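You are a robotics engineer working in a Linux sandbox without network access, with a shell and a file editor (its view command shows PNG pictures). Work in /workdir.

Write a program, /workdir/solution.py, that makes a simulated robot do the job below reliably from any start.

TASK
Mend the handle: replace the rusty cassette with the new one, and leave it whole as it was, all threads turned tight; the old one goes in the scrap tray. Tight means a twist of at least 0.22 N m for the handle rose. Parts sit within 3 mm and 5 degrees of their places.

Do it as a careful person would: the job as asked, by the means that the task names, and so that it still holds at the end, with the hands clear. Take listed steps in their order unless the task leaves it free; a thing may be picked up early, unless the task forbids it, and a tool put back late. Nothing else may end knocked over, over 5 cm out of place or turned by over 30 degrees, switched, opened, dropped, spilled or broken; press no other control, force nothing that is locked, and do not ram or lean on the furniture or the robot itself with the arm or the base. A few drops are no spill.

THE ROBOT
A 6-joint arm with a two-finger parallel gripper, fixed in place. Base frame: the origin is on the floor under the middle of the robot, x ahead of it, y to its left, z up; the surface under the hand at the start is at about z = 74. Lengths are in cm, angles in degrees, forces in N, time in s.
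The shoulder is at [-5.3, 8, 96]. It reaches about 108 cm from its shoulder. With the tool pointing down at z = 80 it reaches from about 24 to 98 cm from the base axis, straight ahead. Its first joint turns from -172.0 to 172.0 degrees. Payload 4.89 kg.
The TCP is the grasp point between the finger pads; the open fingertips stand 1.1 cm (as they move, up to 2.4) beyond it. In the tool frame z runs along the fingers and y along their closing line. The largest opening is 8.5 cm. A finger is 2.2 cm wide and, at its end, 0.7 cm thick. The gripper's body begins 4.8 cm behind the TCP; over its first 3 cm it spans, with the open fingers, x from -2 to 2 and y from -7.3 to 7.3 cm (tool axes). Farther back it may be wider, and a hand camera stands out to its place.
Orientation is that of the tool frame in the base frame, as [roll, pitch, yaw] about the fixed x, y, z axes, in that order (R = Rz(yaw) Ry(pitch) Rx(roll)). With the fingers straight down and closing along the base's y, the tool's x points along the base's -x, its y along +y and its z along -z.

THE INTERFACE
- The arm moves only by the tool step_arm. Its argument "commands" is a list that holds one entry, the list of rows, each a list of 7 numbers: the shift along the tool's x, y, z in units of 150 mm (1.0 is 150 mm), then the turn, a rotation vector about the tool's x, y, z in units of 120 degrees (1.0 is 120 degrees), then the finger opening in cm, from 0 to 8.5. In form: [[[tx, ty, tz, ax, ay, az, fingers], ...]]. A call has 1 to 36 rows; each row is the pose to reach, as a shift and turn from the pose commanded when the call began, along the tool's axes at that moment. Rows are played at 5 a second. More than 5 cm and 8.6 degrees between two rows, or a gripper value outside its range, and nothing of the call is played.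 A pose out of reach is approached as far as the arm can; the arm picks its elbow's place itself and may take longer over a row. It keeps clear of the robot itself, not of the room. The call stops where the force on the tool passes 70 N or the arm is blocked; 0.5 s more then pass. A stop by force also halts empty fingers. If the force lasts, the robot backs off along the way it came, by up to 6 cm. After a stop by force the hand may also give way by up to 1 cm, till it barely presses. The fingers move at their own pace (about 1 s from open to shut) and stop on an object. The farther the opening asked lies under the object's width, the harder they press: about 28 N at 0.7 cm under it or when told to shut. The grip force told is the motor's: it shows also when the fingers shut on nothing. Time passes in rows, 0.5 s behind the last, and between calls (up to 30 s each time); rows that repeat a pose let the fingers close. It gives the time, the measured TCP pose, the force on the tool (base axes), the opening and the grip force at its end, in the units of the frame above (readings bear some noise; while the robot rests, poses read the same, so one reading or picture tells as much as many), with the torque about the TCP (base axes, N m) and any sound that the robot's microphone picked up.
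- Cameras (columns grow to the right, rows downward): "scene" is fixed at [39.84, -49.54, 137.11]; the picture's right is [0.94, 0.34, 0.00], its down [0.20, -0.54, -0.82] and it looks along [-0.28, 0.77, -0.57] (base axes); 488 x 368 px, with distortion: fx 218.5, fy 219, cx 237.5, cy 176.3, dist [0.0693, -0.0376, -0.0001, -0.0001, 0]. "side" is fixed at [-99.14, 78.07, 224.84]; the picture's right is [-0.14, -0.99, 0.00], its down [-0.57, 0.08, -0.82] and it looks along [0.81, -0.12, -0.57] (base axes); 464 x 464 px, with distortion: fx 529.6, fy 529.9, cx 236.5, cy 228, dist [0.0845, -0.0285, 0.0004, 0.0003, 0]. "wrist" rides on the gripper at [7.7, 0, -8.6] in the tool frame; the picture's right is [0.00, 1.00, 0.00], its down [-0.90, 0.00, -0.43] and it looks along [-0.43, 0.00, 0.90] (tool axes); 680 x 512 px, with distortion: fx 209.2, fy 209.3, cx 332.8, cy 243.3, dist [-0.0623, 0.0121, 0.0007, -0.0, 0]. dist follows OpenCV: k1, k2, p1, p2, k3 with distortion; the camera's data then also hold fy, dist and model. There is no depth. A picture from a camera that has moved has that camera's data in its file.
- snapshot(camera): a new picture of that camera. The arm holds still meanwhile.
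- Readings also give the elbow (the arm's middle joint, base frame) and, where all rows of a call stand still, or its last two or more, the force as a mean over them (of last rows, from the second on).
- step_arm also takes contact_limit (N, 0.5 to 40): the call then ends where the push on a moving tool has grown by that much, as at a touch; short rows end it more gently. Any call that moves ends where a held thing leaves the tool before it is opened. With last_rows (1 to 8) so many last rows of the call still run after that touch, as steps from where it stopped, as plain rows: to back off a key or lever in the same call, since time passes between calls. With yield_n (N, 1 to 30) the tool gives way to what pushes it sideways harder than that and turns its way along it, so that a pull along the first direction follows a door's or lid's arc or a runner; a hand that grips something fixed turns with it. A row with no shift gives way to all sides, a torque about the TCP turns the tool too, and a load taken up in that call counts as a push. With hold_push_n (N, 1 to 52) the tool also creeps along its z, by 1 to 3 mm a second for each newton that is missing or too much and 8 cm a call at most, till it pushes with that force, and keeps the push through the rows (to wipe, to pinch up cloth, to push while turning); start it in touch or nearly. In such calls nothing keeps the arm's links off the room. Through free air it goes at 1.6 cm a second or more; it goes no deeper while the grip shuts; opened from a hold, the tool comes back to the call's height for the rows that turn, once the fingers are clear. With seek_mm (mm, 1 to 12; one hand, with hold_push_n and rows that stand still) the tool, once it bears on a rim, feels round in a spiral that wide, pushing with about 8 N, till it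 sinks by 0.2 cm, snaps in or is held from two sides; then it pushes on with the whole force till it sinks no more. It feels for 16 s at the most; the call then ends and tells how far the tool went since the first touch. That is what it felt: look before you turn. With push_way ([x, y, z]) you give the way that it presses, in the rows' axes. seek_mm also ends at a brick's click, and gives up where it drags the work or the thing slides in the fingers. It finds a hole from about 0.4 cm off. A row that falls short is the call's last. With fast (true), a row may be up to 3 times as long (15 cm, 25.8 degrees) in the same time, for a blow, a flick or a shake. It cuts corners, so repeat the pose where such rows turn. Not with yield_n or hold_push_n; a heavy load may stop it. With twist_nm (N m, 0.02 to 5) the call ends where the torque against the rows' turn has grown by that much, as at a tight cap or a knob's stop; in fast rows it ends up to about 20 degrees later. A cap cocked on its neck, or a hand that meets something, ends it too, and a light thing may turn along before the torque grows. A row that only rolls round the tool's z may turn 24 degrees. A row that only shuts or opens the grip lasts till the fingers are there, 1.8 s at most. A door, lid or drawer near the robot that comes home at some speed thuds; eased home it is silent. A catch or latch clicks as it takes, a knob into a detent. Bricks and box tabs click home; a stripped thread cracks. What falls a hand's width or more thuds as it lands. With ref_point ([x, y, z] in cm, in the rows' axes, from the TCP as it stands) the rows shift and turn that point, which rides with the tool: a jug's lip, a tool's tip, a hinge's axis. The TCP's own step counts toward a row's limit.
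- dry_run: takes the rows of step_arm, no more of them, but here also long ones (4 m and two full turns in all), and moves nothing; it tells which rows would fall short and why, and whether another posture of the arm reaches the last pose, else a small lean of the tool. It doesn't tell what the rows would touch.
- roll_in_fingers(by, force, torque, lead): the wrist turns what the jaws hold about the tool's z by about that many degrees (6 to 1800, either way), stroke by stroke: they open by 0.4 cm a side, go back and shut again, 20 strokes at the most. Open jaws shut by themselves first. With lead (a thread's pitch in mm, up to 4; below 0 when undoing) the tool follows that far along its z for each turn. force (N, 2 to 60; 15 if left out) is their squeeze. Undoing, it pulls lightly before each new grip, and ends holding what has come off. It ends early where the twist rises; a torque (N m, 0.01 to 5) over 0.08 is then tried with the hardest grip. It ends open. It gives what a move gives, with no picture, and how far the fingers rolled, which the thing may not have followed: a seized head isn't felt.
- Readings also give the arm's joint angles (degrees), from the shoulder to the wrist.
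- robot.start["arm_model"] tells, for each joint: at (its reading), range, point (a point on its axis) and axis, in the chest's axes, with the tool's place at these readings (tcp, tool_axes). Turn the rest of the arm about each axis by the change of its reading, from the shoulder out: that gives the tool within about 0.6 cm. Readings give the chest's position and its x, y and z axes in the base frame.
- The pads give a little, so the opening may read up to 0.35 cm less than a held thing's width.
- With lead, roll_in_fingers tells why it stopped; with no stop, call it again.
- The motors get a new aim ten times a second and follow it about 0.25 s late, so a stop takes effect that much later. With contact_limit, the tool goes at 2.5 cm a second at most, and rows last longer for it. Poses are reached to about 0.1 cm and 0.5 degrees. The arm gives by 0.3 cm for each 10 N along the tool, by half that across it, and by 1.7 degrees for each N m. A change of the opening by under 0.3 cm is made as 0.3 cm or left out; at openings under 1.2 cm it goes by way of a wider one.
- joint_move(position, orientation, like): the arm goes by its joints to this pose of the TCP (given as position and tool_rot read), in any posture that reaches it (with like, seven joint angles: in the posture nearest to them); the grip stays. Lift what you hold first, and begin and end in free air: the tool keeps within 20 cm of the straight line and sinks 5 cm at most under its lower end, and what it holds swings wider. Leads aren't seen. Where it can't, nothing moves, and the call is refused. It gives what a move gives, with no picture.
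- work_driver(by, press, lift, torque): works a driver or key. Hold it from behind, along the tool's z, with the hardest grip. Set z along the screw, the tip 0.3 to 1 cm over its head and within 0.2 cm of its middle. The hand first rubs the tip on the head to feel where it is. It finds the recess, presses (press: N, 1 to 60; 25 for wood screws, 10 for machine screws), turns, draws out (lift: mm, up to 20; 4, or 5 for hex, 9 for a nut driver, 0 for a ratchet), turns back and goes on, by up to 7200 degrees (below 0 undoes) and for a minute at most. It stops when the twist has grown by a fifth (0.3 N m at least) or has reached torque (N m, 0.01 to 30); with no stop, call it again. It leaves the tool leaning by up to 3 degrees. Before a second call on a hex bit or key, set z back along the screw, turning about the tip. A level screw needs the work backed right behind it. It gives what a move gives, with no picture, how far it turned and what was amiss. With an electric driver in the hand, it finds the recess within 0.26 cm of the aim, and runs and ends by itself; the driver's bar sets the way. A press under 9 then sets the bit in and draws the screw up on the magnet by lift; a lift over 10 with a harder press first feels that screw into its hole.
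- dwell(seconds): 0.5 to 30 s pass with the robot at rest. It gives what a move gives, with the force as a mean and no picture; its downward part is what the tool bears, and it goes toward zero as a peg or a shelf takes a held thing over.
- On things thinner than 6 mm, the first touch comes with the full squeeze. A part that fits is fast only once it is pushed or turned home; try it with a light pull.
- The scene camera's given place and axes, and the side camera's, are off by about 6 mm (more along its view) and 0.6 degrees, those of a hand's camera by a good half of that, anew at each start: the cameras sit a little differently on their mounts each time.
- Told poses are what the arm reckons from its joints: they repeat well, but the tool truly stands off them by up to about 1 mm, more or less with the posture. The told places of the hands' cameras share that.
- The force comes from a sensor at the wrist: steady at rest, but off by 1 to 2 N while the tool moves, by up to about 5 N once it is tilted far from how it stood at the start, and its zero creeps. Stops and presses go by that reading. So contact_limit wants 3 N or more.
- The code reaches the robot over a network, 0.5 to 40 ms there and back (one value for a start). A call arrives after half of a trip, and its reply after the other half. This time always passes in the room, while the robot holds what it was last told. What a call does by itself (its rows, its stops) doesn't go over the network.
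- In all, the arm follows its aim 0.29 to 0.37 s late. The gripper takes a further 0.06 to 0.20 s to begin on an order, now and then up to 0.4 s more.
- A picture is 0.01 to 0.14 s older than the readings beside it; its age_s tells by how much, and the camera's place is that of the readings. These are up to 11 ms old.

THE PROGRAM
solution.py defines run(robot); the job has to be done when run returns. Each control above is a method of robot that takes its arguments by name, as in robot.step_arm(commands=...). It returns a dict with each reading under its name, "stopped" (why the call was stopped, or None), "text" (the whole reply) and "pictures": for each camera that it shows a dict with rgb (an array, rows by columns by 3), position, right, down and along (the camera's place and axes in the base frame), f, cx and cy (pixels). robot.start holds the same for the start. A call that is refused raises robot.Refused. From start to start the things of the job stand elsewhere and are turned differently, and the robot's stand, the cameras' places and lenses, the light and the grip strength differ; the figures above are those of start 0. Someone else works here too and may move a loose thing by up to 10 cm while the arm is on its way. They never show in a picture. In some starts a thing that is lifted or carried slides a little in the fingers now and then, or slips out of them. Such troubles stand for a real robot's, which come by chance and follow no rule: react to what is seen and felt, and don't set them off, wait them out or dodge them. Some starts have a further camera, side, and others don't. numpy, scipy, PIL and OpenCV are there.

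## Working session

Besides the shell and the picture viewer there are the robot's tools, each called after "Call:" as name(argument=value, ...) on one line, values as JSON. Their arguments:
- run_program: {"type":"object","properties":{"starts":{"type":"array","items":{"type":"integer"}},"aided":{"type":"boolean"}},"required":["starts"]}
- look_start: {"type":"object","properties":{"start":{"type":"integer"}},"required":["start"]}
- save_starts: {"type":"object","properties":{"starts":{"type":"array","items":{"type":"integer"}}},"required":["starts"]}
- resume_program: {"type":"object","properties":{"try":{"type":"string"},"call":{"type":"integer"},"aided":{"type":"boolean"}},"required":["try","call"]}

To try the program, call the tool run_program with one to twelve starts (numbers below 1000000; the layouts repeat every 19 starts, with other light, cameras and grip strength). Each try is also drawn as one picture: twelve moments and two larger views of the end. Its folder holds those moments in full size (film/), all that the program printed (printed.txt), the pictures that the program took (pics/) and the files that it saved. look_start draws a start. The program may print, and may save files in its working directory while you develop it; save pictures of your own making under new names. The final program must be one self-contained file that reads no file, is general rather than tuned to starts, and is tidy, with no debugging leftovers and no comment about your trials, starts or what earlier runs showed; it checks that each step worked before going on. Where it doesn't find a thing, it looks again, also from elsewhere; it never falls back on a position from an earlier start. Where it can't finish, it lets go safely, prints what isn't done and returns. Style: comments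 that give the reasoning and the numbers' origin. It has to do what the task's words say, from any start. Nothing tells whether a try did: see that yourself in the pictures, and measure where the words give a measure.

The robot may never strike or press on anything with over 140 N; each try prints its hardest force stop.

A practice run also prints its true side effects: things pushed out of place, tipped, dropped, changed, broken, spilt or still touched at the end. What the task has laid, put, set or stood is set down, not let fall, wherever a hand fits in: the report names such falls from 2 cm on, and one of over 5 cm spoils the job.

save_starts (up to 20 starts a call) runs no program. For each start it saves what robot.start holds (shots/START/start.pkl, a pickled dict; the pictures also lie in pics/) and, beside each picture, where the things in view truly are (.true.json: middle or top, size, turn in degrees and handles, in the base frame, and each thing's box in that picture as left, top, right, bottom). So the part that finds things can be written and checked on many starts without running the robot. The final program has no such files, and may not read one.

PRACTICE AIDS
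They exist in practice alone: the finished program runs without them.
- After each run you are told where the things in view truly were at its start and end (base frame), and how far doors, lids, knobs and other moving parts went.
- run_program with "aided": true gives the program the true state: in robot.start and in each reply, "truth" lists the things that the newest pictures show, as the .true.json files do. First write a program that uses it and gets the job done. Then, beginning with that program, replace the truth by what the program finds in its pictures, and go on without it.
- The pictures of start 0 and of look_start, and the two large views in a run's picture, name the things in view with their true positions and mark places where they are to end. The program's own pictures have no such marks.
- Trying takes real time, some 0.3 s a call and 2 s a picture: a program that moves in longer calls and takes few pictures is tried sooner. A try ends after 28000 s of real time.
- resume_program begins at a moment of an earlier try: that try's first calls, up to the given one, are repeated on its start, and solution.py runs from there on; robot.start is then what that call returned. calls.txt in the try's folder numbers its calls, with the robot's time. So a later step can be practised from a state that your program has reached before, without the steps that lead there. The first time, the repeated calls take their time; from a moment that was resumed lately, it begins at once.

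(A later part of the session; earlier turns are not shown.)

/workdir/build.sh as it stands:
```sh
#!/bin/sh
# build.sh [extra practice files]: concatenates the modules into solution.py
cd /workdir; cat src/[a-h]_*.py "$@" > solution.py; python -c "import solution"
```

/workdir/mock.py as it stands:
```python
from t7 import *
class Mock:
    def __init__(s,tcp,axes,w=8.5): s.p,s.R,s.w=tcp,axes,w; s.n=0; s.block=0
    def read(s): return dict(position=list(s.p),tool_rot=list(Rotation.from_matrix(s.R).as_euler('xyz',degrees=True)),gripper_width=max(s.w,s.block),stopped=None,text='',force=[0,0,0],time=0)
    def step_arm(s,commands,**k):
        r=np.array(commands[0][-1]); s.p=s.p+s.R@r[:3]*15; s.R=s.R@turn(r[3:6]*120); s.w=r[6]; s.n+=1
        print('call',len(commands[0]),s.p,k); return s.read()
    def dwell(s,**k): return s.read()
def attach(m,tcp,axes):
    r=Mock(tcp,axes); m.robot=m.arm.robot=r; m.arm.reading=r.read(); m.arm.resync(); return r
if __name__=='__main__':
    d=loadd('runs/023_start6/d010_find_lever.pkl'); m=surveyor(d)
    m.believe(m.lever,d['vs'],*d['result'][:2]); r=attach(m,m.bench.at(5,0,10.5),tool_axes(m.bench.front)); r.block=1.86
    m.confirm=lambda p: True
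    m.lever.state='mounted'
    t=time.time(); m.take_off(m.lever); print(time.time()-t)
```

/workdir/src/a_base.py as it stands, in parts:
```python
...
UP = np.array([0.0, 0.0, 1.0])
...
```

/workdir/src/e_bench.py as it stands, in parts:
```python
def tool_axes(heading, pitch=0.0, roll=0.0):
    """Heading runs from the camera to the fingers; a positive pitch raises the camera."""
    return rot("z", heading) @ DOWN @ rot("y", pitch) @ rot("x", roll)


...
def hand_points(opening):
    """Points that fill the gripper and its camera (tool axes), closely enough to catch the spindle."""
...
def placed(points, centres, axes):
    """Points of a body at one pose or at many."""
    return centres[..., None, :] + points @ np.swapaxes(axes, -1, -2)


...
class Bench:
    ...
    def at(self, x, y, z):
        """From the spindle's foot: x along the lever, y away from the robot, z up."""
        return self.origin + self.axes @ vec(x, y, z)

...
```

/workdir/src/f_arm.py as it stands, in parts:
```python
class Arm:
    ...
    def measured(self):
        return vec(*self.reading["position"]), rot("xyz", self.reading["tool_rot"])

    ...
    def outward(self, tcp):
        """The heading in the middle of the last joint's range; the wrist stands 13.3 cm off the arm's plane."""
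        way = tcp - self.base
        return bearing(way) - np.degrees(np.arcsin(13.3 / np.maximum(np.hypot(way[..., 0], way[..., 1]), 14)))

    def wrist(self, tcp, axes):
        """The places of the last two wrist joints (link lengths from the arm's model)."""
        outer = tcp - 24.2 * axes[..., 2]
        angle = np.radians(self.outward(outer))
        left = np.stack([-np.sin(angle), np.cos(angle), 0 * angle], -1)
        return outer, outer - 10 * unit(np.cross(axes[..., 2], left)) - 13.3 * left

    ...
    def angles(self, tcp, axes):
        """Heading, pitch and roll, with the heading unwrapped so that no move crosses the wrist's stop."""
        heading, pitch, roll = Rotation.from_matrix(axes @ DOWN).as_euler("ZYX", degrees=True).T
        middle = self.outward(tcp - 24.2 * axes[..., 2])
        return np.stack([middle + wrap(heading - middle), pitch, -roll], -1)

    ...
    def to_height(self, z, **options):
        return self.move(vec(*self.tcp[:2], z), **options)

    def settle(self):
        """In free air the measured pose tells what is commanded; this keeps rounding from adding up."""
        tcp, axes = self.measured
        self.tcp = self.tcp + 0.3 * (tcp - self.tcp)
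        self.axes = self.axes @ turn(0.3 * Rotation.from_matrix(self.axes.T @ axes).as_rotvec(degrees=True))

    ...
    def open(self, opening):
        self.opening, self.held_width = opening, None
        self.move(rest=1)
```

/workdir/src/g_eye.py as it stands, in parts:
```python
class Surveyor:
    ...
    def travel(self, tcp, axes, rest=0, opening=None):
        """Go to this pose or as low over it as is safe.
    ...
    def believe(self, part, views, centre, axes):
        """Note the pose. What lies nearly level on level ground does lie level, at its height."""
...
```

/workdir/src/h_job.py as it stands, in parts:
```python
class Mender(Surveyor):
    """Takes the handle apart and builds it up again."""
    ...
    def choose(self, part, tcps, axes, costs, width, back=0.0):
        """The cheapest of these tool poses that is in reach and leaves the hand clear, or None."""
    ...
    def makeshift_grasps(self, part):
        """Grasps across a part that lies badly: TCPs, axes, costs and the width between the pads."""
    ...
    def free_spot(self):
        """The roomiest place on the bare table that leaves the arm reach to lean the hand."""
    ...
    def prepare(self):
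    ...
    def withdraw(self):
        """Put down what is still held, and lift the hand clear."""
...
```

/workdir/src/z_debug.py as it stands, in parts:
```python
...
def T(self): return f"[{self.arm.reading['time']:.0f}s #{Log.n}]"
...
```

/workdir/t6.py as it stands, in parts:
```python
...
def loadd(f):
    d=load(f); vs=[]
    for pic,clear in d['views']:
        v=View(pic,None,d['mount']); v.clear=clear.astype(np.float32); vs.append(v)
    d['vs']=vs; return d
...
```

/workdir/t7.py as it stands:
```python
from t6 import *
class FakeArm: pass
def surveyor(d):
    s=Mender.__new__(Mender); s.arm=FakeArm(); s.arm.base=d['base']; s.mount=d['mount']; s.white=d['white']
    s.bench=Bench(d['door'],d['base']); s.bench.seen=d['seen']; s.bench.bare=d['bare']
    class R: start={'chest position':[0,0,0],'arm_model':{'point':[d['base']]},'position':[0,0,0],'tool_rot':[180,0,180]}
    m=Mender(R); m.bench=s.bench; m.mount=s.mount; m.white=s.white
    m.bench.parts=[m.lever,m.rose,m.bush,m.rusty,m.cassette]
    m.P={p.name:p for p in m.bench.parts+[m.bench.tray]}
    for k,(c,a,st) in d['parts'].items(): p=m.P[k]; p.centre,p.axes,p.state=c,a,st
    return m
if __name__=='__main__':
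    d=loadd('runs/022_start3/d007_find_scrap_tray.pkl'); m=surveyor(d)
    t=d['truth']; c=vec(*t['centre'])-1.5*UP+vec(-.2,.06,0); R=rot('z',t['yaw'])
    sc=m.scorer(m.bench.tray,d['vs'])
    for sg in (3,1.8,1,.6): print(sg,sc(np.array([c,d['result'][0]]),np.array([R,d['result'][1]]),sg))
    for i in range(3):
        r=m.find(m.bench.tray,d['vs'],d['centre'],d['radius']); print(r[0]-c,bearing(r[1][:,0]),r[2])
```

```bash
cd /workdir && cut -c1-200 runs/025_start7/printed.txt | head -120; ls runs/025_start7 | head -80
```

```text
  [35s #7] touch +0.15 [0.2, 0.1, -0.8]
  [36s #7] door [19.75 72.21 78.31] 315.1 mount [-0.06 -0.16  0.75 -0.33 -0.11 -0.14] [-0.05  0.11 -0.09]
  [36s #7] find scrap tray r 38 [25.42 -6.66 -4.4 ] tilt 0 score 0.74 err [-0.22 -0.01 -0.09] tilt 0/0 8s
  [36s #7] find new cassette r 38 [16.56 10.7  -4.07] tilt 2 score 0.51 err [-0.04  0.08 -0.17] tilt 2/0 7s
  [207s #13] took bush [ -0. -40.  -0.] held [ 0.76 -0.    2.38] tcp [-3.8  -4.56  2.92] [1.4, 1.7, 0.4] 1.8
  [222s] TOSS bush [13.64  4.62  6.93]
  [236s #16] find bush r 18 [21.11  5.6  -3.84] tilt 3 score 0.55 err [-0.09  0.01 -0.13] tilt 3/0 4s
  [246s #19] find bush r 4 [21.12  5.59 -3.86] tilt 3 score 0.55 err [-0.08 -0.   -0.15] tilt 3/0 6s
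RIGHTED bush
   yaw err -2.2
  [298s #22] took new cassette [ 75. -40.  -0.] held [ 0.71 -0.    2.  ] tcp [17.3  10.37 -1.87] [-0.5, -0.9, -0.3] 3.74
  [310s] TOSS new cassette [11.46 -3.75  7.73]
  [324s #25] find new cassette r 18 [16.66 -1.13 -3.83] tilt 9 score 0.70 err [-0.08 -0.01  0.08] tilt 9/0 4s
  [334s #28] find new cassette r 4 [16.61 -1.17 -3.77] tilt 7 score 0.69 err [-0.12 -0.04  0.14] tilt 7/0 6s
   yaw err -0.7
RIGHTED new cassette
  [384s #31] took rose [ 60. -40.  -0.] held [0.57 0.   1.74] tcp [ 6.56 -0.17  2.52] [-0.3, -0.8, -0.2] 5.18
  [398s] TOSS rose [12.79 -3.31  7.4 ]
  [412s #34] find rose r 18 [21.01  6.27 -3.43] tilt 178 score 0.61 err [-0.11  0.04  0.08] tilt 178/180 5s
  [424s #37] find rose r 4 [21.03  6.26 -3.46] tilt 179 score 0.80 err [-0.1   0.04  0.05] tilt 179/180 8s
   [441s] DROPPED take:1024 set_right:1103 fetch:1120 <lambda>:1345 | stopped in row 6: the force on the tool changed by as much as was asked; the commanded pose now lies [-3.0, -2.9, 0.5] 6.52 [40.44
The rose is not in the hand; looking for it.
  [454s #40] find rose r 18 [21.04  6.26 -3.5 ] tilt 179 score 0.84 err [-0.09  0.03  0.01] tilt 179/180 5s
   [471s] DROPPED take:1024 set_right:1103 fetch:1120 <lambda>:1345 | stopped in row 6: the force on the tool changed by as much as was asked; the commanded pose now lies [-3.0, -2.7, -0.2] 6.52 [40.3
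The rose is not in the hand; looking for it.
  [485s #43] find rose r 18 [21.05  6.26 -3.54] tilt 179 score 0.85 err [-0.08  0.04 -0.03] tilt 179/180 5s
   [501s] DROPPED take:1024 set_right:1103 fetch:1120 <lambda>:1345 | stopped in row 6: the force on the tool changed by as much as was asked; the commanded pose now lies [-2.6, -3.0, 0.1] 6.52 [40.44
The rose is not in the hand; looking for it.
  [515s #46] find rose r 18 [21.04  6.26 -3.49] tilt 180 score 0.85 err [-0.08  0.04  0.02] tilt 180/180 5s
   [532s] DROPPED take:1024 set_right:1103 fetch:1120 <lambda>:1345 | stopped in row 6: the force on the tool changed by as much as was asked; the commanded pose now lies [-2.8, -2.9, -0.3] 6.52 [40.4
The rose is not in the hand; looking for it.
  [545s #49] find rose r 18 [21.04  6.27 -3.53] tilt 178 score 0.84 err [-0.09  0.04 -0.02] tilt 178/180 5s
   [562s] DROPPED take:1024 set_right:1103 fetch:1120 <lambda>:1345 | stopped in row 6: the force on the tool changed by as much as was asked; the commanded pose now lies [-4.8, -3.1, 2.2] 6.52 [40.32
The rose is not in the hand; looking for it.
  [576s #52] find rose r 18 [21.03  6.26 -3.49] tilt 179 score 0.84 err [-0.09  0.03  0.02] tilt 179/180 4s
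   [592s] DROPPED take:1024 set_right:1103 fetch:1120 <lambda>:1345 | stopped in row 6: the force on the tool changed by as much as was asked; the commanded pose now lies [-3.2, -2.4, 0.7] 6.52 [40.29
The rose is not in the hand; looking for it.
  [605s #55] find rose r 18 [21.04  6.28 -3.5 ] tilt 179 score 0.86 err [-0.08  0.05  0.01] tilt 179/180 5s
   [621s] DROPPED take:1024 set_right:1103 fetch:1120 <lambda>:1345 | stopped in row 6: the force on the tool changed by as much as was asked; the commanded pose now lies [-2.3, -3.3, -0.7] 6.52 [40.4
The rose is not in the hand; looking for it.
FAILED rose Failed('the rose could not be handled')
  [640s #56] took bush [ -0. -40.  -0.] held [0.91 0.   2.35] tcp [-3.68 -4.41  3.01] [1.4, 1.6, 0.9] 1.76
  [654s] TOSS bush [17.64  2.13  2.7 ]
  [668s #59] find bush r 18 [ 12.66 -11.47  -3.84] tilt 3 score 0.42 err [-0.03 -0.1  -0.13] tilt 3/0 3s
  [679s #62] find bush r 4 [ 12.68 -11.39  -3.73] tilt 4 score 0.51 err [-0.01 -0.02 -0.02] tilt 4/0 5s
RIGHTED bush
   yaw err 1.5
  [729s #65] took new cassette [-60. -40.  -0.] held [ 0.64 -0.    2.11] tcp [ 19.2  -14.3   -1.92] [2.7, 2.2, 2.7] 3.74
  [744s] TOSS new cassette [18.95 -4.6   4.2 ]
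  [757s #68] find new cassette r 18 [18.28 -3.5  -2.36] tilt 120 score 0.46 err [-0.    0.03  0.15] tilt 120/121 3s
FAILED new cassette Failed('the new cassette lies where the hand cannot take it')
  [771s #71] find rose r 18 [21.04  6.27 -3.48] tilt 178 score 0.86 err [-0.09  0.05  0.03] tilt 178/180 5s
   [787s] DROPPED take:1024 set_right:1103 fetch:1120 back:1340 | stopped in row 6: the force on the tool changed by as much as was asked; the commanded pose now lies [-2.6, -3.1, -0.3] 6.52 [40.37, 6
The rose is not in the hand; looking for it.
  [801s #74] find rose r 18 [21.04  6.27 -3.53] tilt 179 score 0.84 err [-0.09  0.04 -0.02] tilt 179/180 5s
   [817s] DROPPED take:1024 set_right:1103 fetch:1120 back:1340 | stopped in row 6: the force on the tool changed by as much as was asked; the commanded pose now lies [-2.5, -3.2, 0.0] 6.52 [40.5, 61.
The rose is not in the hand; looking for it.
  [830s #77] find rose r 18 [21.06  6.27 -3.45] tilt 178 score 0.86 err [-0.07  0.05  0.06] tilt 178/180 5s
   [847s] DROPPED take:1024 set_right:1103 fetch:1120 back:1340 | stopped in row 6: the force on the tool changed by as much as was asked; the commanded pose now lies [-2.4, -2.8, 0.0] 6.52 [40.44, 61
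The rose is not in the hand; looking for it.
  [861s #80] find rose r 18 [21.04  6.27 -3.52] tilt 179 score 0.85 err [-0.08  0.04 -0.01] tilt 179/180 5s
   [878s] DROPPED take:1024 set_right:1103 fetch:1120 back:1340 | stopped in row 6: the force on the tool changed by as much as was asked; the commanded pose now lies [-3.2, -2.7, 0.9] 6.52 [40.53, 61
The rose is not in the hand; looking for it.
  [891s #83] find rose r 18 [21.06  6.28 -3.53] tilt 180 score 0.84 err [-0.06  0.06 -0.02] tilt 180/180 5s
   [907s] DROPPED take:1024 set_right:1103 fetch:1120 back:1340 | stopped in row 6: the force on the tool changed by as much as was asked; the commanded pose now lies [-3.0, -3.1, -0.2] 6.52 [40.32, 6
The rose is not in the hand; looking for it.
  [921s #86] find rose r 18 [21.04  6.25 -3.5 ] tilt 179 score 0.86 err [-0.09  0.03  0.01] tilt 179/180 5s
   [937s] DROPPED take:1024 set_right:1103 fetch:1120 back:1340 | stopped in row 6: the force on the tool changed by as much as was asked; the commanded pose now lies [-2.5, -3.0, -1.0] 6.52 [40.45, 6
The rose is not in the hand; looking for it.
  [951s #89] find rose r 18 [21.04  6.26 -3.45] tilt 179 score 0.85 err [-0.08  0.04  0.06] tilt 179/180 5s
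   [967s] DROPPED take:1024 set_right:1103 fetch:1120 back:1340 | stopped in row 6: the force on the tool changed by as much as was asked; the commanded pose now lies [-3.4, -3.2, 0.0] 6.52 [40.53, 61
The rose is not in the hand; looking for it.
FAILED rose Failed('the rose could not be handled')
calls.txt
d010_confirm_lever.pkl
d016_find_bush.pkl
d019_find_bush.pkl
d022_yaw_new_cassette.pkl
d025_find_new_cassette.pkl
d028_find_new_cassette.pkl
d029_yaw_new_cassette.pkl
d034_find_rose.pkl
d037_find_rose.pkl
d040_find_rose.pkl
d043_find_rose.pkl
d046_find_rose.pkl
d049_find_rose.pkl
d052_find_rose.pkl
d055_find_rose.pkl
d059_find_bush.pkl
d062_find_bush.pkl
d065_yaw_new_cassette.pkl
d068_find_new_cassette.pkl
d071_find_rose.pkl
d074_find_rose.pkl
d077_find_rose.pkl
d080_find_rose.pkl
d083_find_rose.pkl
d086_find_rose.pkl
d089_find_rose.pkl
film
film.png
pics
printed.txt
solution.py
```

View /workdir/start0/pics/000_scene.png

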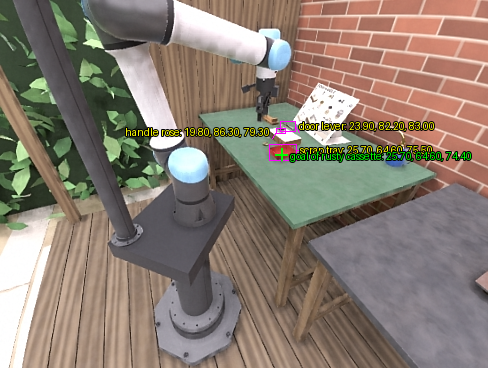

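```bash
cd /workdir && head -5 runs/025_start7/calls.txt | cut -c1-300; grep -n " 4[2-4][0-9]\.[0-9]* s" runs/025_start7/calls.txt | cut -c1-400 | head -30; awk 'NR>150 && NR<200' runs/025_start7/calls.txt | cut -c1-260
```

```text
1 0.9 s step_arm
2 6.2 s step_arm
3 6.3 s snapshot
4 9.6 s step_arm
5 9.6 s snapshot
214:214 421.8 s step_arm
215:215 421.8 s snapshot
216:216 424.5 s step_arm
217:217 424.5 s snapshot
218:218 436.3 s step_arm
219:219 437.3 s step_arm
220:220 439.2 s step_arm
221:221 440.8 s step_arm
222:222 442.4 s dwell
223:223 443.6 s step_arm
224:224 444.6 s step_arm
225:225 448.3 s step_arm
226:226 448.3 s snapshot
151 287.8 s snapshot
152 291.6 s step_arm
153 292.7 s step_arm
154 292.7 s snapshot
155 295.0 s step_arm
156 296.7 s step_arm
157 298.5 s step_arm
158 299.9 s step_arm
159 309.0 s step_arm
160 310.0 s step_arm
161 311.4 s step_arm
162 312.5 s step_arm
163 314.0 s dwell
164 317.3 s step_arm
165 317.3 s snapshot
166 320.4 s step_arm
167 320.4 s snapshot
168 323.5 s step_arm
169 323.5 s snapshot
170 328.5 s step_arm
171 328.5 s snapshot
172 331.2 s step_arm
173 331.2 s snapshot
174 333.9 s step_arm
175 333.9 s snapshot
176 341.8 s step_arm
177 342.9 s step_arm
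178 342.9 s snapshot
179 346.0 s step_arm
180 347.7 s step_arm
181 349.3 s step_arm
182 352.4 s step_arm
183 358.7 s step_arm
184 359.5 s step_arm
185 361.1 s step_arm
186 362.9 s step_arm
187 364.4 s step_arm
188 365.4 s step_arm
189 366.2 s step_arm
190 369.9 s step_arm
191 369.9 s snapshot
192 371.2 s step_arm
193 373.4 s step_arm
194 373.4 s snapshot
195 376.9 s step_arm
196 378.0 s step_arm
197 380.0 s step_arm
198 381.8 s step_arm
199 383.6 s step_arm
```

```bash
cd /workdir && cat > t14.py <<'E'
from mock import *
d=loadd('runs/025_start7/d089_find_rose.pkl'); m=surveyor(d); p=m.rose
m.believe(p,d['vs'],*d['result'][:2]); print(p.centre,d['truth'])
attach(m,m.bench.at(5,0,10.5),tool_axes(m.bench.front))
tcps,axes,costs,w=m.makeshift_grasps(p)
for i in range(3):
    k=m.choose(p,tcps,axes,costs,w,2.0); print(tcps[k],m.arm.angles(tcps[k],axes[k]),costs[k], m.bench.table, m.bench.front)
    hp=placed(hand_points(w+p.play),tcps[k],axes[k]); print(hp[:,2].min()-m.bench.table, hand_points(w+p.play)[hp[:,2].argmin()])
    o,i_=m.arm.wrist(tcps[k],axes[k]); print(o,i_)
E
python t14.py
```

```text
[39.08 61.79 74.71] {'name': 'handle rose', 'centre': [39.1, 61.7, 74.8], 'size': [5.2, 5.2, 1.6], 'yaw': 64.0, 'tilt': 180, 'foot_top_z': [74.0, 75.6]}
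[39.6  61.79 75.75] [ 0. 70. -0.] 2.9166666666666665 73.90982190615894 45.072455311992975
0.21531037184662694 [-1.1   3.25  1.72]
[62.34 61.79 84.02] [67.31 48.76 93.09]
[39.6  61.79 75.75] [ 0. 70. -0.] 2.9166666666666665 73.90982190615894 45.072455311992975
0.21531037184662694 [-1.1   3.25  1.72]
[62.34 61.79 84.02] [67.31 48.76 93.09]
[39.6  61.79 75.75] [ 0. 70. -0.] 2.9166666666666665 73.90982190615894 45.072455311992975
0.21531037184662694 [-1.1   3.25  1.72]
[62.34 61.79 84.02] [67.31 48.76 93.09]
```

```bash
cd /workdir && ls runs/025_start7/film runs/025_start7/pics | head -40; grep -a DROPPED runs/025_start7/printed.txt | head -3; grep -a -h DROPPED runs/025_start{0,1,4,6,9,17,18}/printed.txt | grep take | cut -c1-260 | awk '{$1=$1};1' | sed 's/the force on the tool changed by as much as was asked; the commanded pose now lies//' | head -60
```

```text
runs/025_start7/film:
00_0s.png
01_52s.png
02_78s.png
03_120s.png
04_173s.png
05_218s.png
06_309s.png
07_384s.png
08_555s.png
09_762s.png
10_855s.png
11_978s.png

runs/025_start7/pics:
000_scene.json
000_scene.png
000_side.json
000_side.png
000_wrist.json
000_wrist.png
004_wrist.json
004_wrist.png
006_wrist.json
006_wrist.png
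009_wrist.json
009_wrist.png
011_wrist.json
011_wrist.png
014_wrist.json
014_wrist.png
016_wrist.json
016_wrist.png
018_wrist.json
018_wrist.png
049_wrist.json
049_wrist.png
052_wrist.json
052_wrist.png
054_wrist.json
   [441s] DROPPED take:1024 set_right:1103 fetch:1120 <lambda>:1345 | stopped in row 6: the force on the tool changed by as much as was asked; the commanded pose now lies [-3.0, -2.9, 0.5] 6.52 [40.44, 61.84, 76.02]
   [471s] DROPPED take:1024 set_right:1103 fetch:1120 <lambda>:1345 | stopped in row 6: the force on the tool changed by as much as was asked; the commanded pose now lies [-3.0, -2.7, -0.2] 6.52 [40.38, 61.82, 76.03]
   [501s] DROPPED take:1024 set_right:1103 fetch:1120 <lambda>:1345 | stopped in row 6: the force on the tool changed by as much as was asked; the commanded pose now lies [-2.6, -3.0, 0.1] 6.52 [40.44, 61.81, 76.06]
[508s] DROPPED take:1027 set_right:1103 fetch:1120 <lambda>:1345 | [0.4, -0.4, -0.2] 3.91 [44.84, 86.65, 78.21]
[593s] DROPPED take:1027 fetch:1123 <lambda>:1345 | stopped in row 2: the held thing left the tool; the commanded pose is now the measured one [0.5, -0.3, -0.7] 0.34 [32.36, 80.79, 82.71]
[671s] DROPPED take:1024 set_right:1103 fetch:1120 <lambda>:1345 | stopped in row 5:  [-0.6, 0.2, 2.7] 5.02 [11.28, 71.24, 79.04]
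[696s] DROPPED take:1024 set_right:1103 fetch:1120 <lambda>:1345 | stopped in row 5:  [2.6, -0.1, 3.3] 5.02 [8.18, 72.92, 76.06]
[718s] DROPPED take:1024 set_right:1103 fetch:1120 <lambda>:1345 | stopped in row 4:  [-1.0, -0.3, 3.5] 5.02 [11.46, 72.02, 79.71]
[744s] DROPPED take:1024 set_right:1103 fetch:1120 <lambda>:1345 | stopped in row 5:  [1.7, 0.6, 1.9] 5.02 [8.08, 72.87, 76.03]
[766s] DROPPED take:1024 set_right:1103 fetch:1120 <lambda>:1345 | stopped in row 5:  [-1.4, 0.4, 3.4] 5.02 [11.41, 71.87, 79.63]
[791s] DROPPED take:1024 set_right:1103 fetch:1120 <lambda>:1345 | stopped in row 5:  [2.0, 0.7, 2.2] 5.02 [8.05, 72.95, 76.08]
[836s] DROPPED take:1024 set_right:1103 fetch:1120 back:1340 | stopped in row 5:  [3.4, 1.0, 4.5] 5.13 [17.01, 74.02, 76.11]
[871s] DROPPED take:1027 set_right:1103 fetch:1120 back:1340 | [2.2, 1.1, 0.9] 2.51 [15.87, 73.66, 76.67]
[905s] DROPPED take:1024 set_right:1103 fetch:1120 back:1340 | stopped in row 5:  [2.9, 1.0, 2.0] 5.13 [16.97, 73.97, 76.13]
[940s] DROPPED take:1027 set_right:1103 fetch:1120 back:1340 | [2.4, 0.6, 1.1] 2.51 [15.58, 73.52, 76.5]
[975s] DROPPED take:1024 set_right:1103 fetch:1120 back:1340 | stopped in row 5:  [3.8, 0.6, 3.6] 5.13 [16.78, 73.92, 76.13]
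[1009s] DROPPED take:1024 set_right:1103 fetch:1120 back:1340 | stopped in row 5:  [2.8, 1.3, 1.9] 5.13 [16.79, 73.92, 76.14]
[1045s] DROPPED take:1027 set_right:1103 fetch:1120 back:1340 | [2.2, 1.8, 1.0] 2.51 [15.9, 73.61, 76.52]
[502s] DROPPED take:1024 set_right:1103 fetch:1120 <lambda>:1345 | stopped in row 7:  [1.2, 1.0, -1.9] 6.47 [1.97, 64.75, 77.17]
[532s] DROPPED take:1024 set_right:1103 fetch:1120 <lambda>:1345 | stopped in row 3:  [1.6, 1.4, -1.9] 6.47 [2.4, 64.86, 76.09]
[562s] DROPPED take:1024 set_right:1103 fetch:1120 <lambda>:1345 | stopped in row 3:  [1.5, 1.3, -2.0] 6.47 [2.37, 64.79, 76.12]
[592s] DROPPED take:1024 set_right:1103 fetch:1120 <lambda>:1345 | stopped in row 5:  [1.9, 0.6, -1.5] 6.47 [1.99, 65.29, 76.11]
[621s] DROPPED take:1024 set_right:1103 fetch:1120 <lambda>:1345 | stopped in row 3:  [0.9, 1.2, -1.4] 6.47 [2.35, 64.76, 76.11]
[650s] DROPPED take:1024 set_right:1103 fetch:1120 <lambda>:1345 | stopped in row 3:  [2.0, 1.5, -0.2] 6.47 [2.17, 64.83, 76.1]
[679s] DROPPED take:1024 set_right:1103 fetch:1120 <lambda>:1345 | stopped in row 3:  [1.4, 1.0, -1.9] 6.47 [2.07, 64.73, 76.13]
[746s] DROPPED take:1024 fetch:1123 <lambda>:1345 | stopped in row 4:  [0.4, -0.1, 1.3] 3.07 [7.26, 62.95, 77.92]
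[813s] DROPPED take:1024 fetch:1123 <lambda>:1345 | stopped in row 4:  [0.1, -0.6, 1.0] 3.07 [7.25, 62.97, 77.91]
[881s] DROPPED take:1024 fetch:1123 <lambda>:1345 | stopped in row 4:  [0.6, -0.4, 0.9] 3.11 [7.29, 62.99, 77.92]
[948s] DROPPED take:1024 fetch:1123 <lambda>:1345 | stopped in row 4:  [0.4, -0.3, 1.5] 3.07 [7.25, 62.97, 77.92]
[1019s] DROPPED take:1024 fetch:1123 <lambda>:1345 | stopped in row 4:  [0.7, 0.1, 0.9] 3.11 [7.31, 62.94, 77.94]
[1089s] DROPPED take:1024 set_right:1103 fetch:1120 <lambda>:1345 | stopped in row 6:  [2.2, 0.4, -0.3] 5.03 [5.44, 65.01, 77.3]
[1156s] DROPPED take:1024 fetch:1123 <lambda>:1345 | stopped in row 4:  [1.1, 0.3, 1.2] 3.07 [7.32, 62.96, 77.92]
[1257s] DROPPED take:1024 fetch:1123 <lambda>:1345 | stopped in row 5:  [0.4, 0.3, 0.9] 5.11 [2.8, 65.83, 77.61]
[1320s] DROPPED take:1024 set_right:1103 fetch:1120 back:1340 | stopped in row 7:  [0.7, 3.0, 1.2] 6.51 [2.76, 63.28, 76.93]
[1348s] DROPPED take:1024 set_right:1103 fetch:1120 back:1340 | stopped in row 7:  [0.7, 2.3, -2.3] 6.51 [2.8, 63.14, 77.0]
[1376s] DROPPED take:1024 set_right:1103 fetch:1120 back:1340 | stopped in row 7:  [0.7, 2.9, -2.2] 6.51 [2.81, 63.22, 76.93]
[1402s] DROPPED take:1024 set_right:1103 fetch:1120 back:1340 | stopped in row 3:  [-1.9, 1.1, 0.5] 6.51 [4.74, 62.08, 79.65]
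[1428s] DROPPED take:1024 set_right:1103 fetch:1120 back:1340 | stopped in row 2:  [-3.1, -1.2, 5.5] 6.51 [4.48, 62.27, 80.17]
[1455s] DROPPED take:1024 set_right:1103 fetch:1120 back:1340 | stopped in row 2:  [-6.3, -2.5, 11.5] 6.51 [4.75, 62.57, 80.25]
[1482s] DROPPED take:1024 set_right:1103 fetch:1120 back:1340 | stopped in row 2:  [-4.8, -2.2, 7.9] 6.51 [4.64, 62.43, 80.17]
[253s] DROPPED take:1024 set_right:1103 fetch:1120 <lambda>:1345 | stopped in row 6:  [1.3, 1.6, 1.2] 5.01 [-2.54, 80.27, 76.07]
[284s] DROPPED take:1024 set_right:1103 fetch:1120 <lambda>:1345 | stopped in row 5:  [1.1, 1.6, 1.0] 5.01 [-2.71, 80.26, 76.12]
[314s] DROPPED take:1024 set_right:1103 fetch:1120 <lambda>:1345 | stopped in row 6:  [1.6, 1.5, 0.5] 5.01 [-2.33, 80.23, 76.06]
[345s] DROPPED take:1024 set_right:1103 fetch:1120 <lambda>:1345 | stopped in row 6:  [1.1, 1.2, 2.1] 5.01 [-2.41, 80.22, 76.06]
[378s] DROPPED take:1027 set_right:1103 fetch:1120 <lambda>:1345 | [-0.2, 1.2, -0.6] 3.35 [-3.42, 79.8, 76.35]
[408s] DROPPED take:1024 set_right:1103 fetch:1120 <lambda>:1345 | stopped in row 5:  [0.9, 1.9, 1.5] 5.01 [-2.41, 80.3, 76.06]
[439s] DROPPED take:1024 set_right:1103 fetch:1120 <lambda>:1345 | stopped in row 6:  [0.4, 1.9, -0.1] 5.01 [-2.71, 80.29, 76.14]
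[603s] DROPPED take:1027 set_right:1103 fetch:1120 <lambda>:1345 | [-0.2, 1.4, 0.4] 3.93 [-14.16, 44.23, 77.17]
[647s] DROPPED take:1027 set_right:1103 fetch:1120 <lambda>:1345 | [-0.9, 0.8, 0.3] 3.93 [-32.12, 32.57, 77.16]
[364s] DROPPED take:1027 set_right:1103 fetch:1120 <lambda>:1345 | [-0.3, 0.4, 1.0] 3.91 [16.77, 89.54, 82.79]
[302s] DROPPED take:1024 set_right:1103 fetch:1120 <lambda>:1345 | stopped in row 5:  [-0.9, 0.5, -0.3] 5.13 [1.98, 59.17, 76.12]
[330s] DROPPED take:1024 set_right:1103 fetch:1120 <lambda>:1345 | stopped in row 5:  [-1.4, 0.5, -0.7] 5.13 [2.03, 59.12, 76.14]
[358s] DROPPED take:1024 set_right:1103 fetch:1120 <lambda>:1345 | stopped in row 6:  [0.0, 0.2, 0.8] 5.13 [2.07, 59.05, 76.14]
[386s] DROPPED take:1024 set_right:1103 fetch:1120 <lambda>:1345 | stopped in row 5:  [-0.9, 0.6, -0.2] 5.13 [2.05, 59.19, 76.13]
[413s] DROPPED take:1024 set_right:1103 fetch:1120 <lambda>:1345 | stopped in row 5:  [-0.9, 1.1, -0.8] 5.13 [1.72, 58.86, 76.18]
[441s] DROPPED take:1024 set_right:1103 fetch:1120 <lambda>:1345 | stopped in row 6:  [-0.6, 0.5, -0.5] 5.13 [2.08, 59.05, 76.09]
[469s] DROPPED take:1024 set_right:1103 fetch:1120 <lambda>:1345 | stopped in row 6:  [-0.7, 0.3, -0.1] 5.13 [2.16, 58.83, 76.09]
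[637s] DROPPED take:1024 toss:1328 run:1344 <module>:74 _run_code:88 _run_module_as_main:203 | stopped in row 6:  [-0.2, 0.5, 1.0] 3.12 [2.62, 56.29, 77.55]
[72s] DROPPED play:593 follow:608 travel:681 lay:1053 park_lever:1078 take_off:1207 | stopped in row 14: the held thing left the tool; the commanded pose is now the measured one [-0.4, 0.6, -0.8] 0.63 [11.15, 64.94, 84.41]
[361s] DROPPED take:1027 toss:1328 run:1344 <module>:74 _run_code:88 _run_module_as_main:203 | [0.2, -1.3, 1.8] 2.52 [2.52, 55.07, 76.51]
[491s] DROPPED take:1027 set_right:1103 fetch:1120 <lambda>:1345 | [-0.7, -0.6, 0.8] 3.93 [22.75, 91.46, 77.58]
[536s] DROPPED take:1024 set_right:1103 fetch:1120 <lambda>:1345 | stopped in row 4:  [-0.6, 0.0, -0.3] 6.51 [31.17, 80.72, 85.57]
[1209s] DROPPED take:1024 set_right:1103 fetch:1120 <lambda>:1345 | stopped in row 6:  [-0.8, 1.1, 0.6] 6.51 [16.74, 51.04, 76.09]
```

View /workdir/runs/025_start7/film.png

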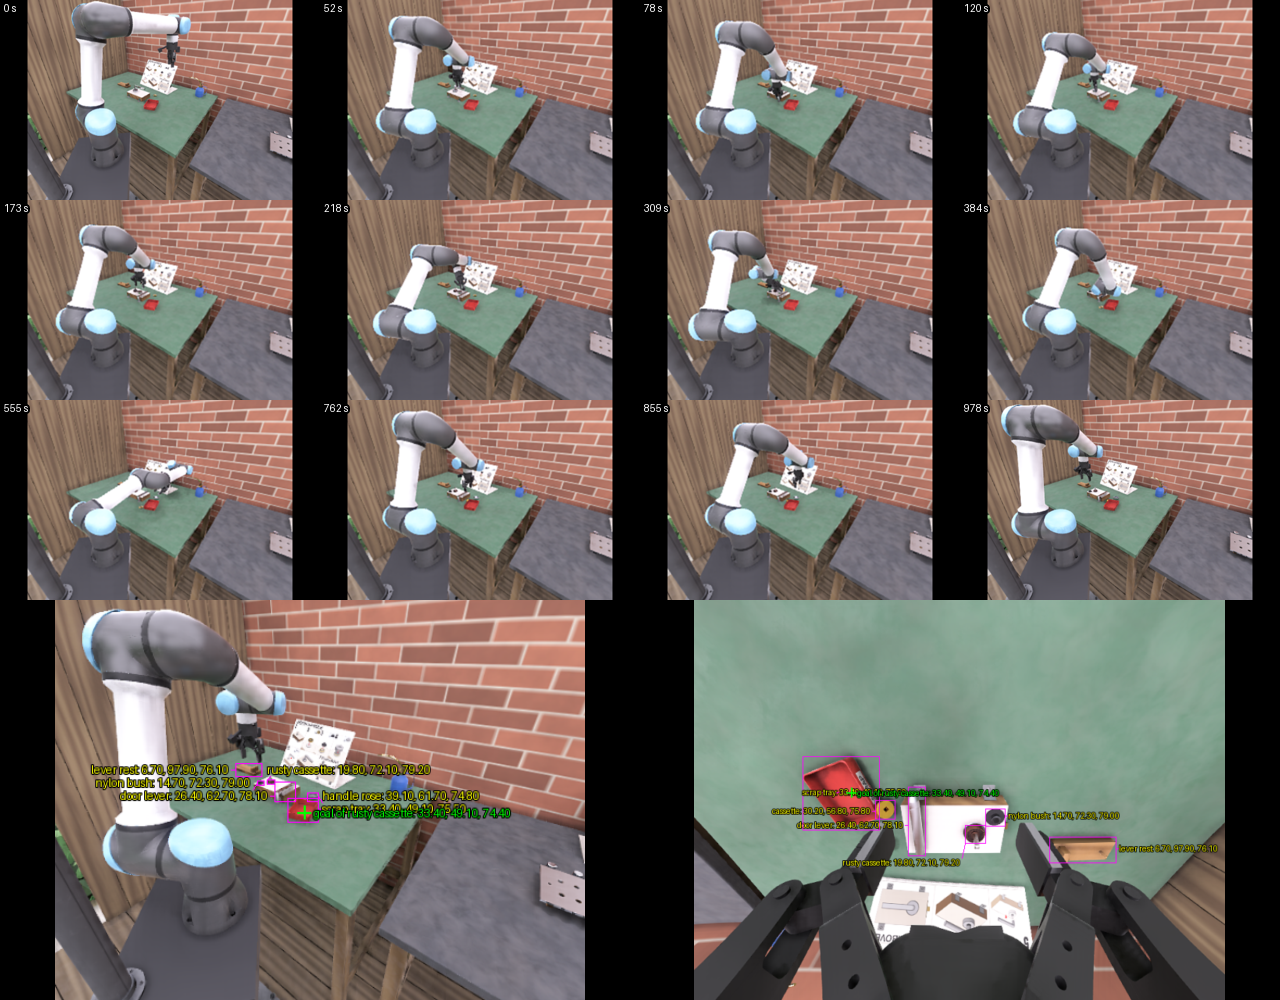

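```bash
cd /workdir && cat > src/x_env.py <<'E'

def run(robot):
    job=Mender(robot); job.prepare(); arm,b=job.arm,job.bench
    p=job.free_spot(); print('spot',p,b.table)
    for opening in (5.1,):
      for pitch in (0,30,45,55,60,65,70,75,80,-30,-40,-50,-55):
        h=arm.outward(p)+(90 if pitch>0 else 0)
        A=tool_axes(h,pitch)
        job.travel(p+4.5*UP,A,opening=opening); arm.open(opening)
        r0=robot.dwell(seconds=.6)
        st=arm.to_height(p[2]+.5,step=.15,contact_limit=6)
        z=arm.measured[0][2]-p[2]
        arm.to_height(arm.tcp[2]-.25,step=.1); r1=robot.dwell(seconds=.6)
        F=np.subtract(r1['force'],r0['force']); M=np.subtract(r1['wrist_torque'],r0['wrist_torque'])
        c=np.cross(F,M)/(F@F)*100
        hp=placed(hand_points(opening),0*UP,A)
        print(opening,pitch,st,f'tcp over table {z:.2f} model {-hp[:,2].min():.2f}',F,M,'contact(tool)',A.T@(c-(c[2]+z)*F/F[2]),arm.reading['stopped'])
        arm.to_height(arm.tcp[2]+4); arm.settle()
    job.withdraw()
E
./build.sh src/x_env.py
```

```text
(no output)
```

Call:
run_program(starts=[7])

```text
start 7: the program ran to its end; ended at 205 s after 116 calls; force stops 0; side effects: none; picture: runs/026_start7/film.png
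truly, at the start (base frame, cm): cassette middle [39.0, 68.0, 74.4], turned 34.0 degrees; nylon bush middle [19.8, 72.1, 80.2], turned -45.0 degrees; handle rose middle [19.8, 72.1, 79.3], turned -45.0 degrees; door lever middle [23.9, 68.0, 83.0], turned -45.0 degrees; lev scrap top [33.2, 49.4, 74.4], turned -115.0 degrees; scrap tray middle [33.2, 49.4, 75.5], turned -115.0 degrees
truly, at the end (base frame, cm): cassette middle [39.0, 68.0, 74.4], turned 34.0 degrees; nylon bush middle [19.8, 72.1, 80.2], turned -45.0 degrees; handle rose middle [19.8, 72.1, 79.3], turned -45.0 degrees; door lever middle [23.9, 68.0, 83.0], turned -45.0 degrees; lev scrap top [33.2, 49.4, 74.4], turned -115.0 degrees; scrap tray middle [33.2, 49.4, 75.5], turned -115.0 degrees; lever rest middle [6.7, 97.9, 76.1], turned -45.0 degrees
spot [10.19271376 57.21806702 73.89981187] 73.89981187122332
5.1 0 True tcp over table 2.11 model 2.05 [-1.  -1.6  7.4] [-0.1  -0.06 -0.02] contact(tool) [ 0.51624975 -1.29512785  2.11018813] None
5.1 30 True tcp over table 2.38 model 2.33 [ 0.4 -1.8  8.2] [-0.1   0.05 -0.01] contact(tool) [-1.55602029  0.85011906  1.85003578] None
5.1 45 True tcp over table 2.30 model 2.23 [ 0.3 -2.   8.9] [-0.18 -0.07  0.04] contact(tool) [-0.90302496  1.27356281  2.34993228] None
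5.1 55 True tcp over table 2.14 model 2.08 [ 0.6 -0.8  6. ] [-0.2  -0.01 -0.03] contact(tool) [-1.20614955  2.81232975  2.00874405] None
5.1 60 True tcp over table 2.05 model 1.98 [ 0.  -1.6  6.5] [-0.03 -0.1   0.  ] contact(tool) [-1.09076247 -0.48006886  2.21112024] None
5.1 65 True tcp over table 1.91 model 1.86 [-0.5 -2.4  9.6] [-0.1  -0.2  -0.02] contact(tool) [-0.81679043 -0.11393465  2.76827745] None
5.1 70 True tcp over table 2.14 model 1.74 [-0.5 -2.   4.3] [0.06 0.44 0.18] contact(tool) [-5.41521329  0.7246585  -8.62068478] None
5.1 75 True tcp over table 3.05 model 1.59 [ 1.7 -2.3  4.8] [0.07 0.41 0.14] contact(tool) [-5.50448119 -0.10615176 -8.7579815 ] None
5.1 80 True tcp over table 3.78 model 1.57 [1.7 0.  6. ] [ 0.05  0.5  -0.02] contact(tool) [-5.32437343  2.02736824 -8.42678642] None
5.1 -30 True tcp over table 2.38 model 2.33 [-0.4 -0.3  6.9] [-0.05 -0.01 -0.03] contact(tool) [ 1.64267656 -0.48029183  1.80000476] None
5.1 -40 True tcp over table 2.32 model 2.28 [-0.6  0.   5.3] [-0.04 -0.07 -0.04] contact(tool) [ 1.72998108 -1.76020331  1.57716401] None
5.1 -50 True tcp over table 2.21 model 2.37 [ 0.1 -0.2  5. ] [ 0.04  0.   -0.01] contact(tool) [1.15374029 0.30508931 2.0634682 ] None
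5.1 -55 True tcp over table 2.28 model 3.37 [-0.7  1.5  5.8] [-0.6   0.23 -0.15] contact(tool) [ 8.51808313  0.26891211 -8.18969676] None
```

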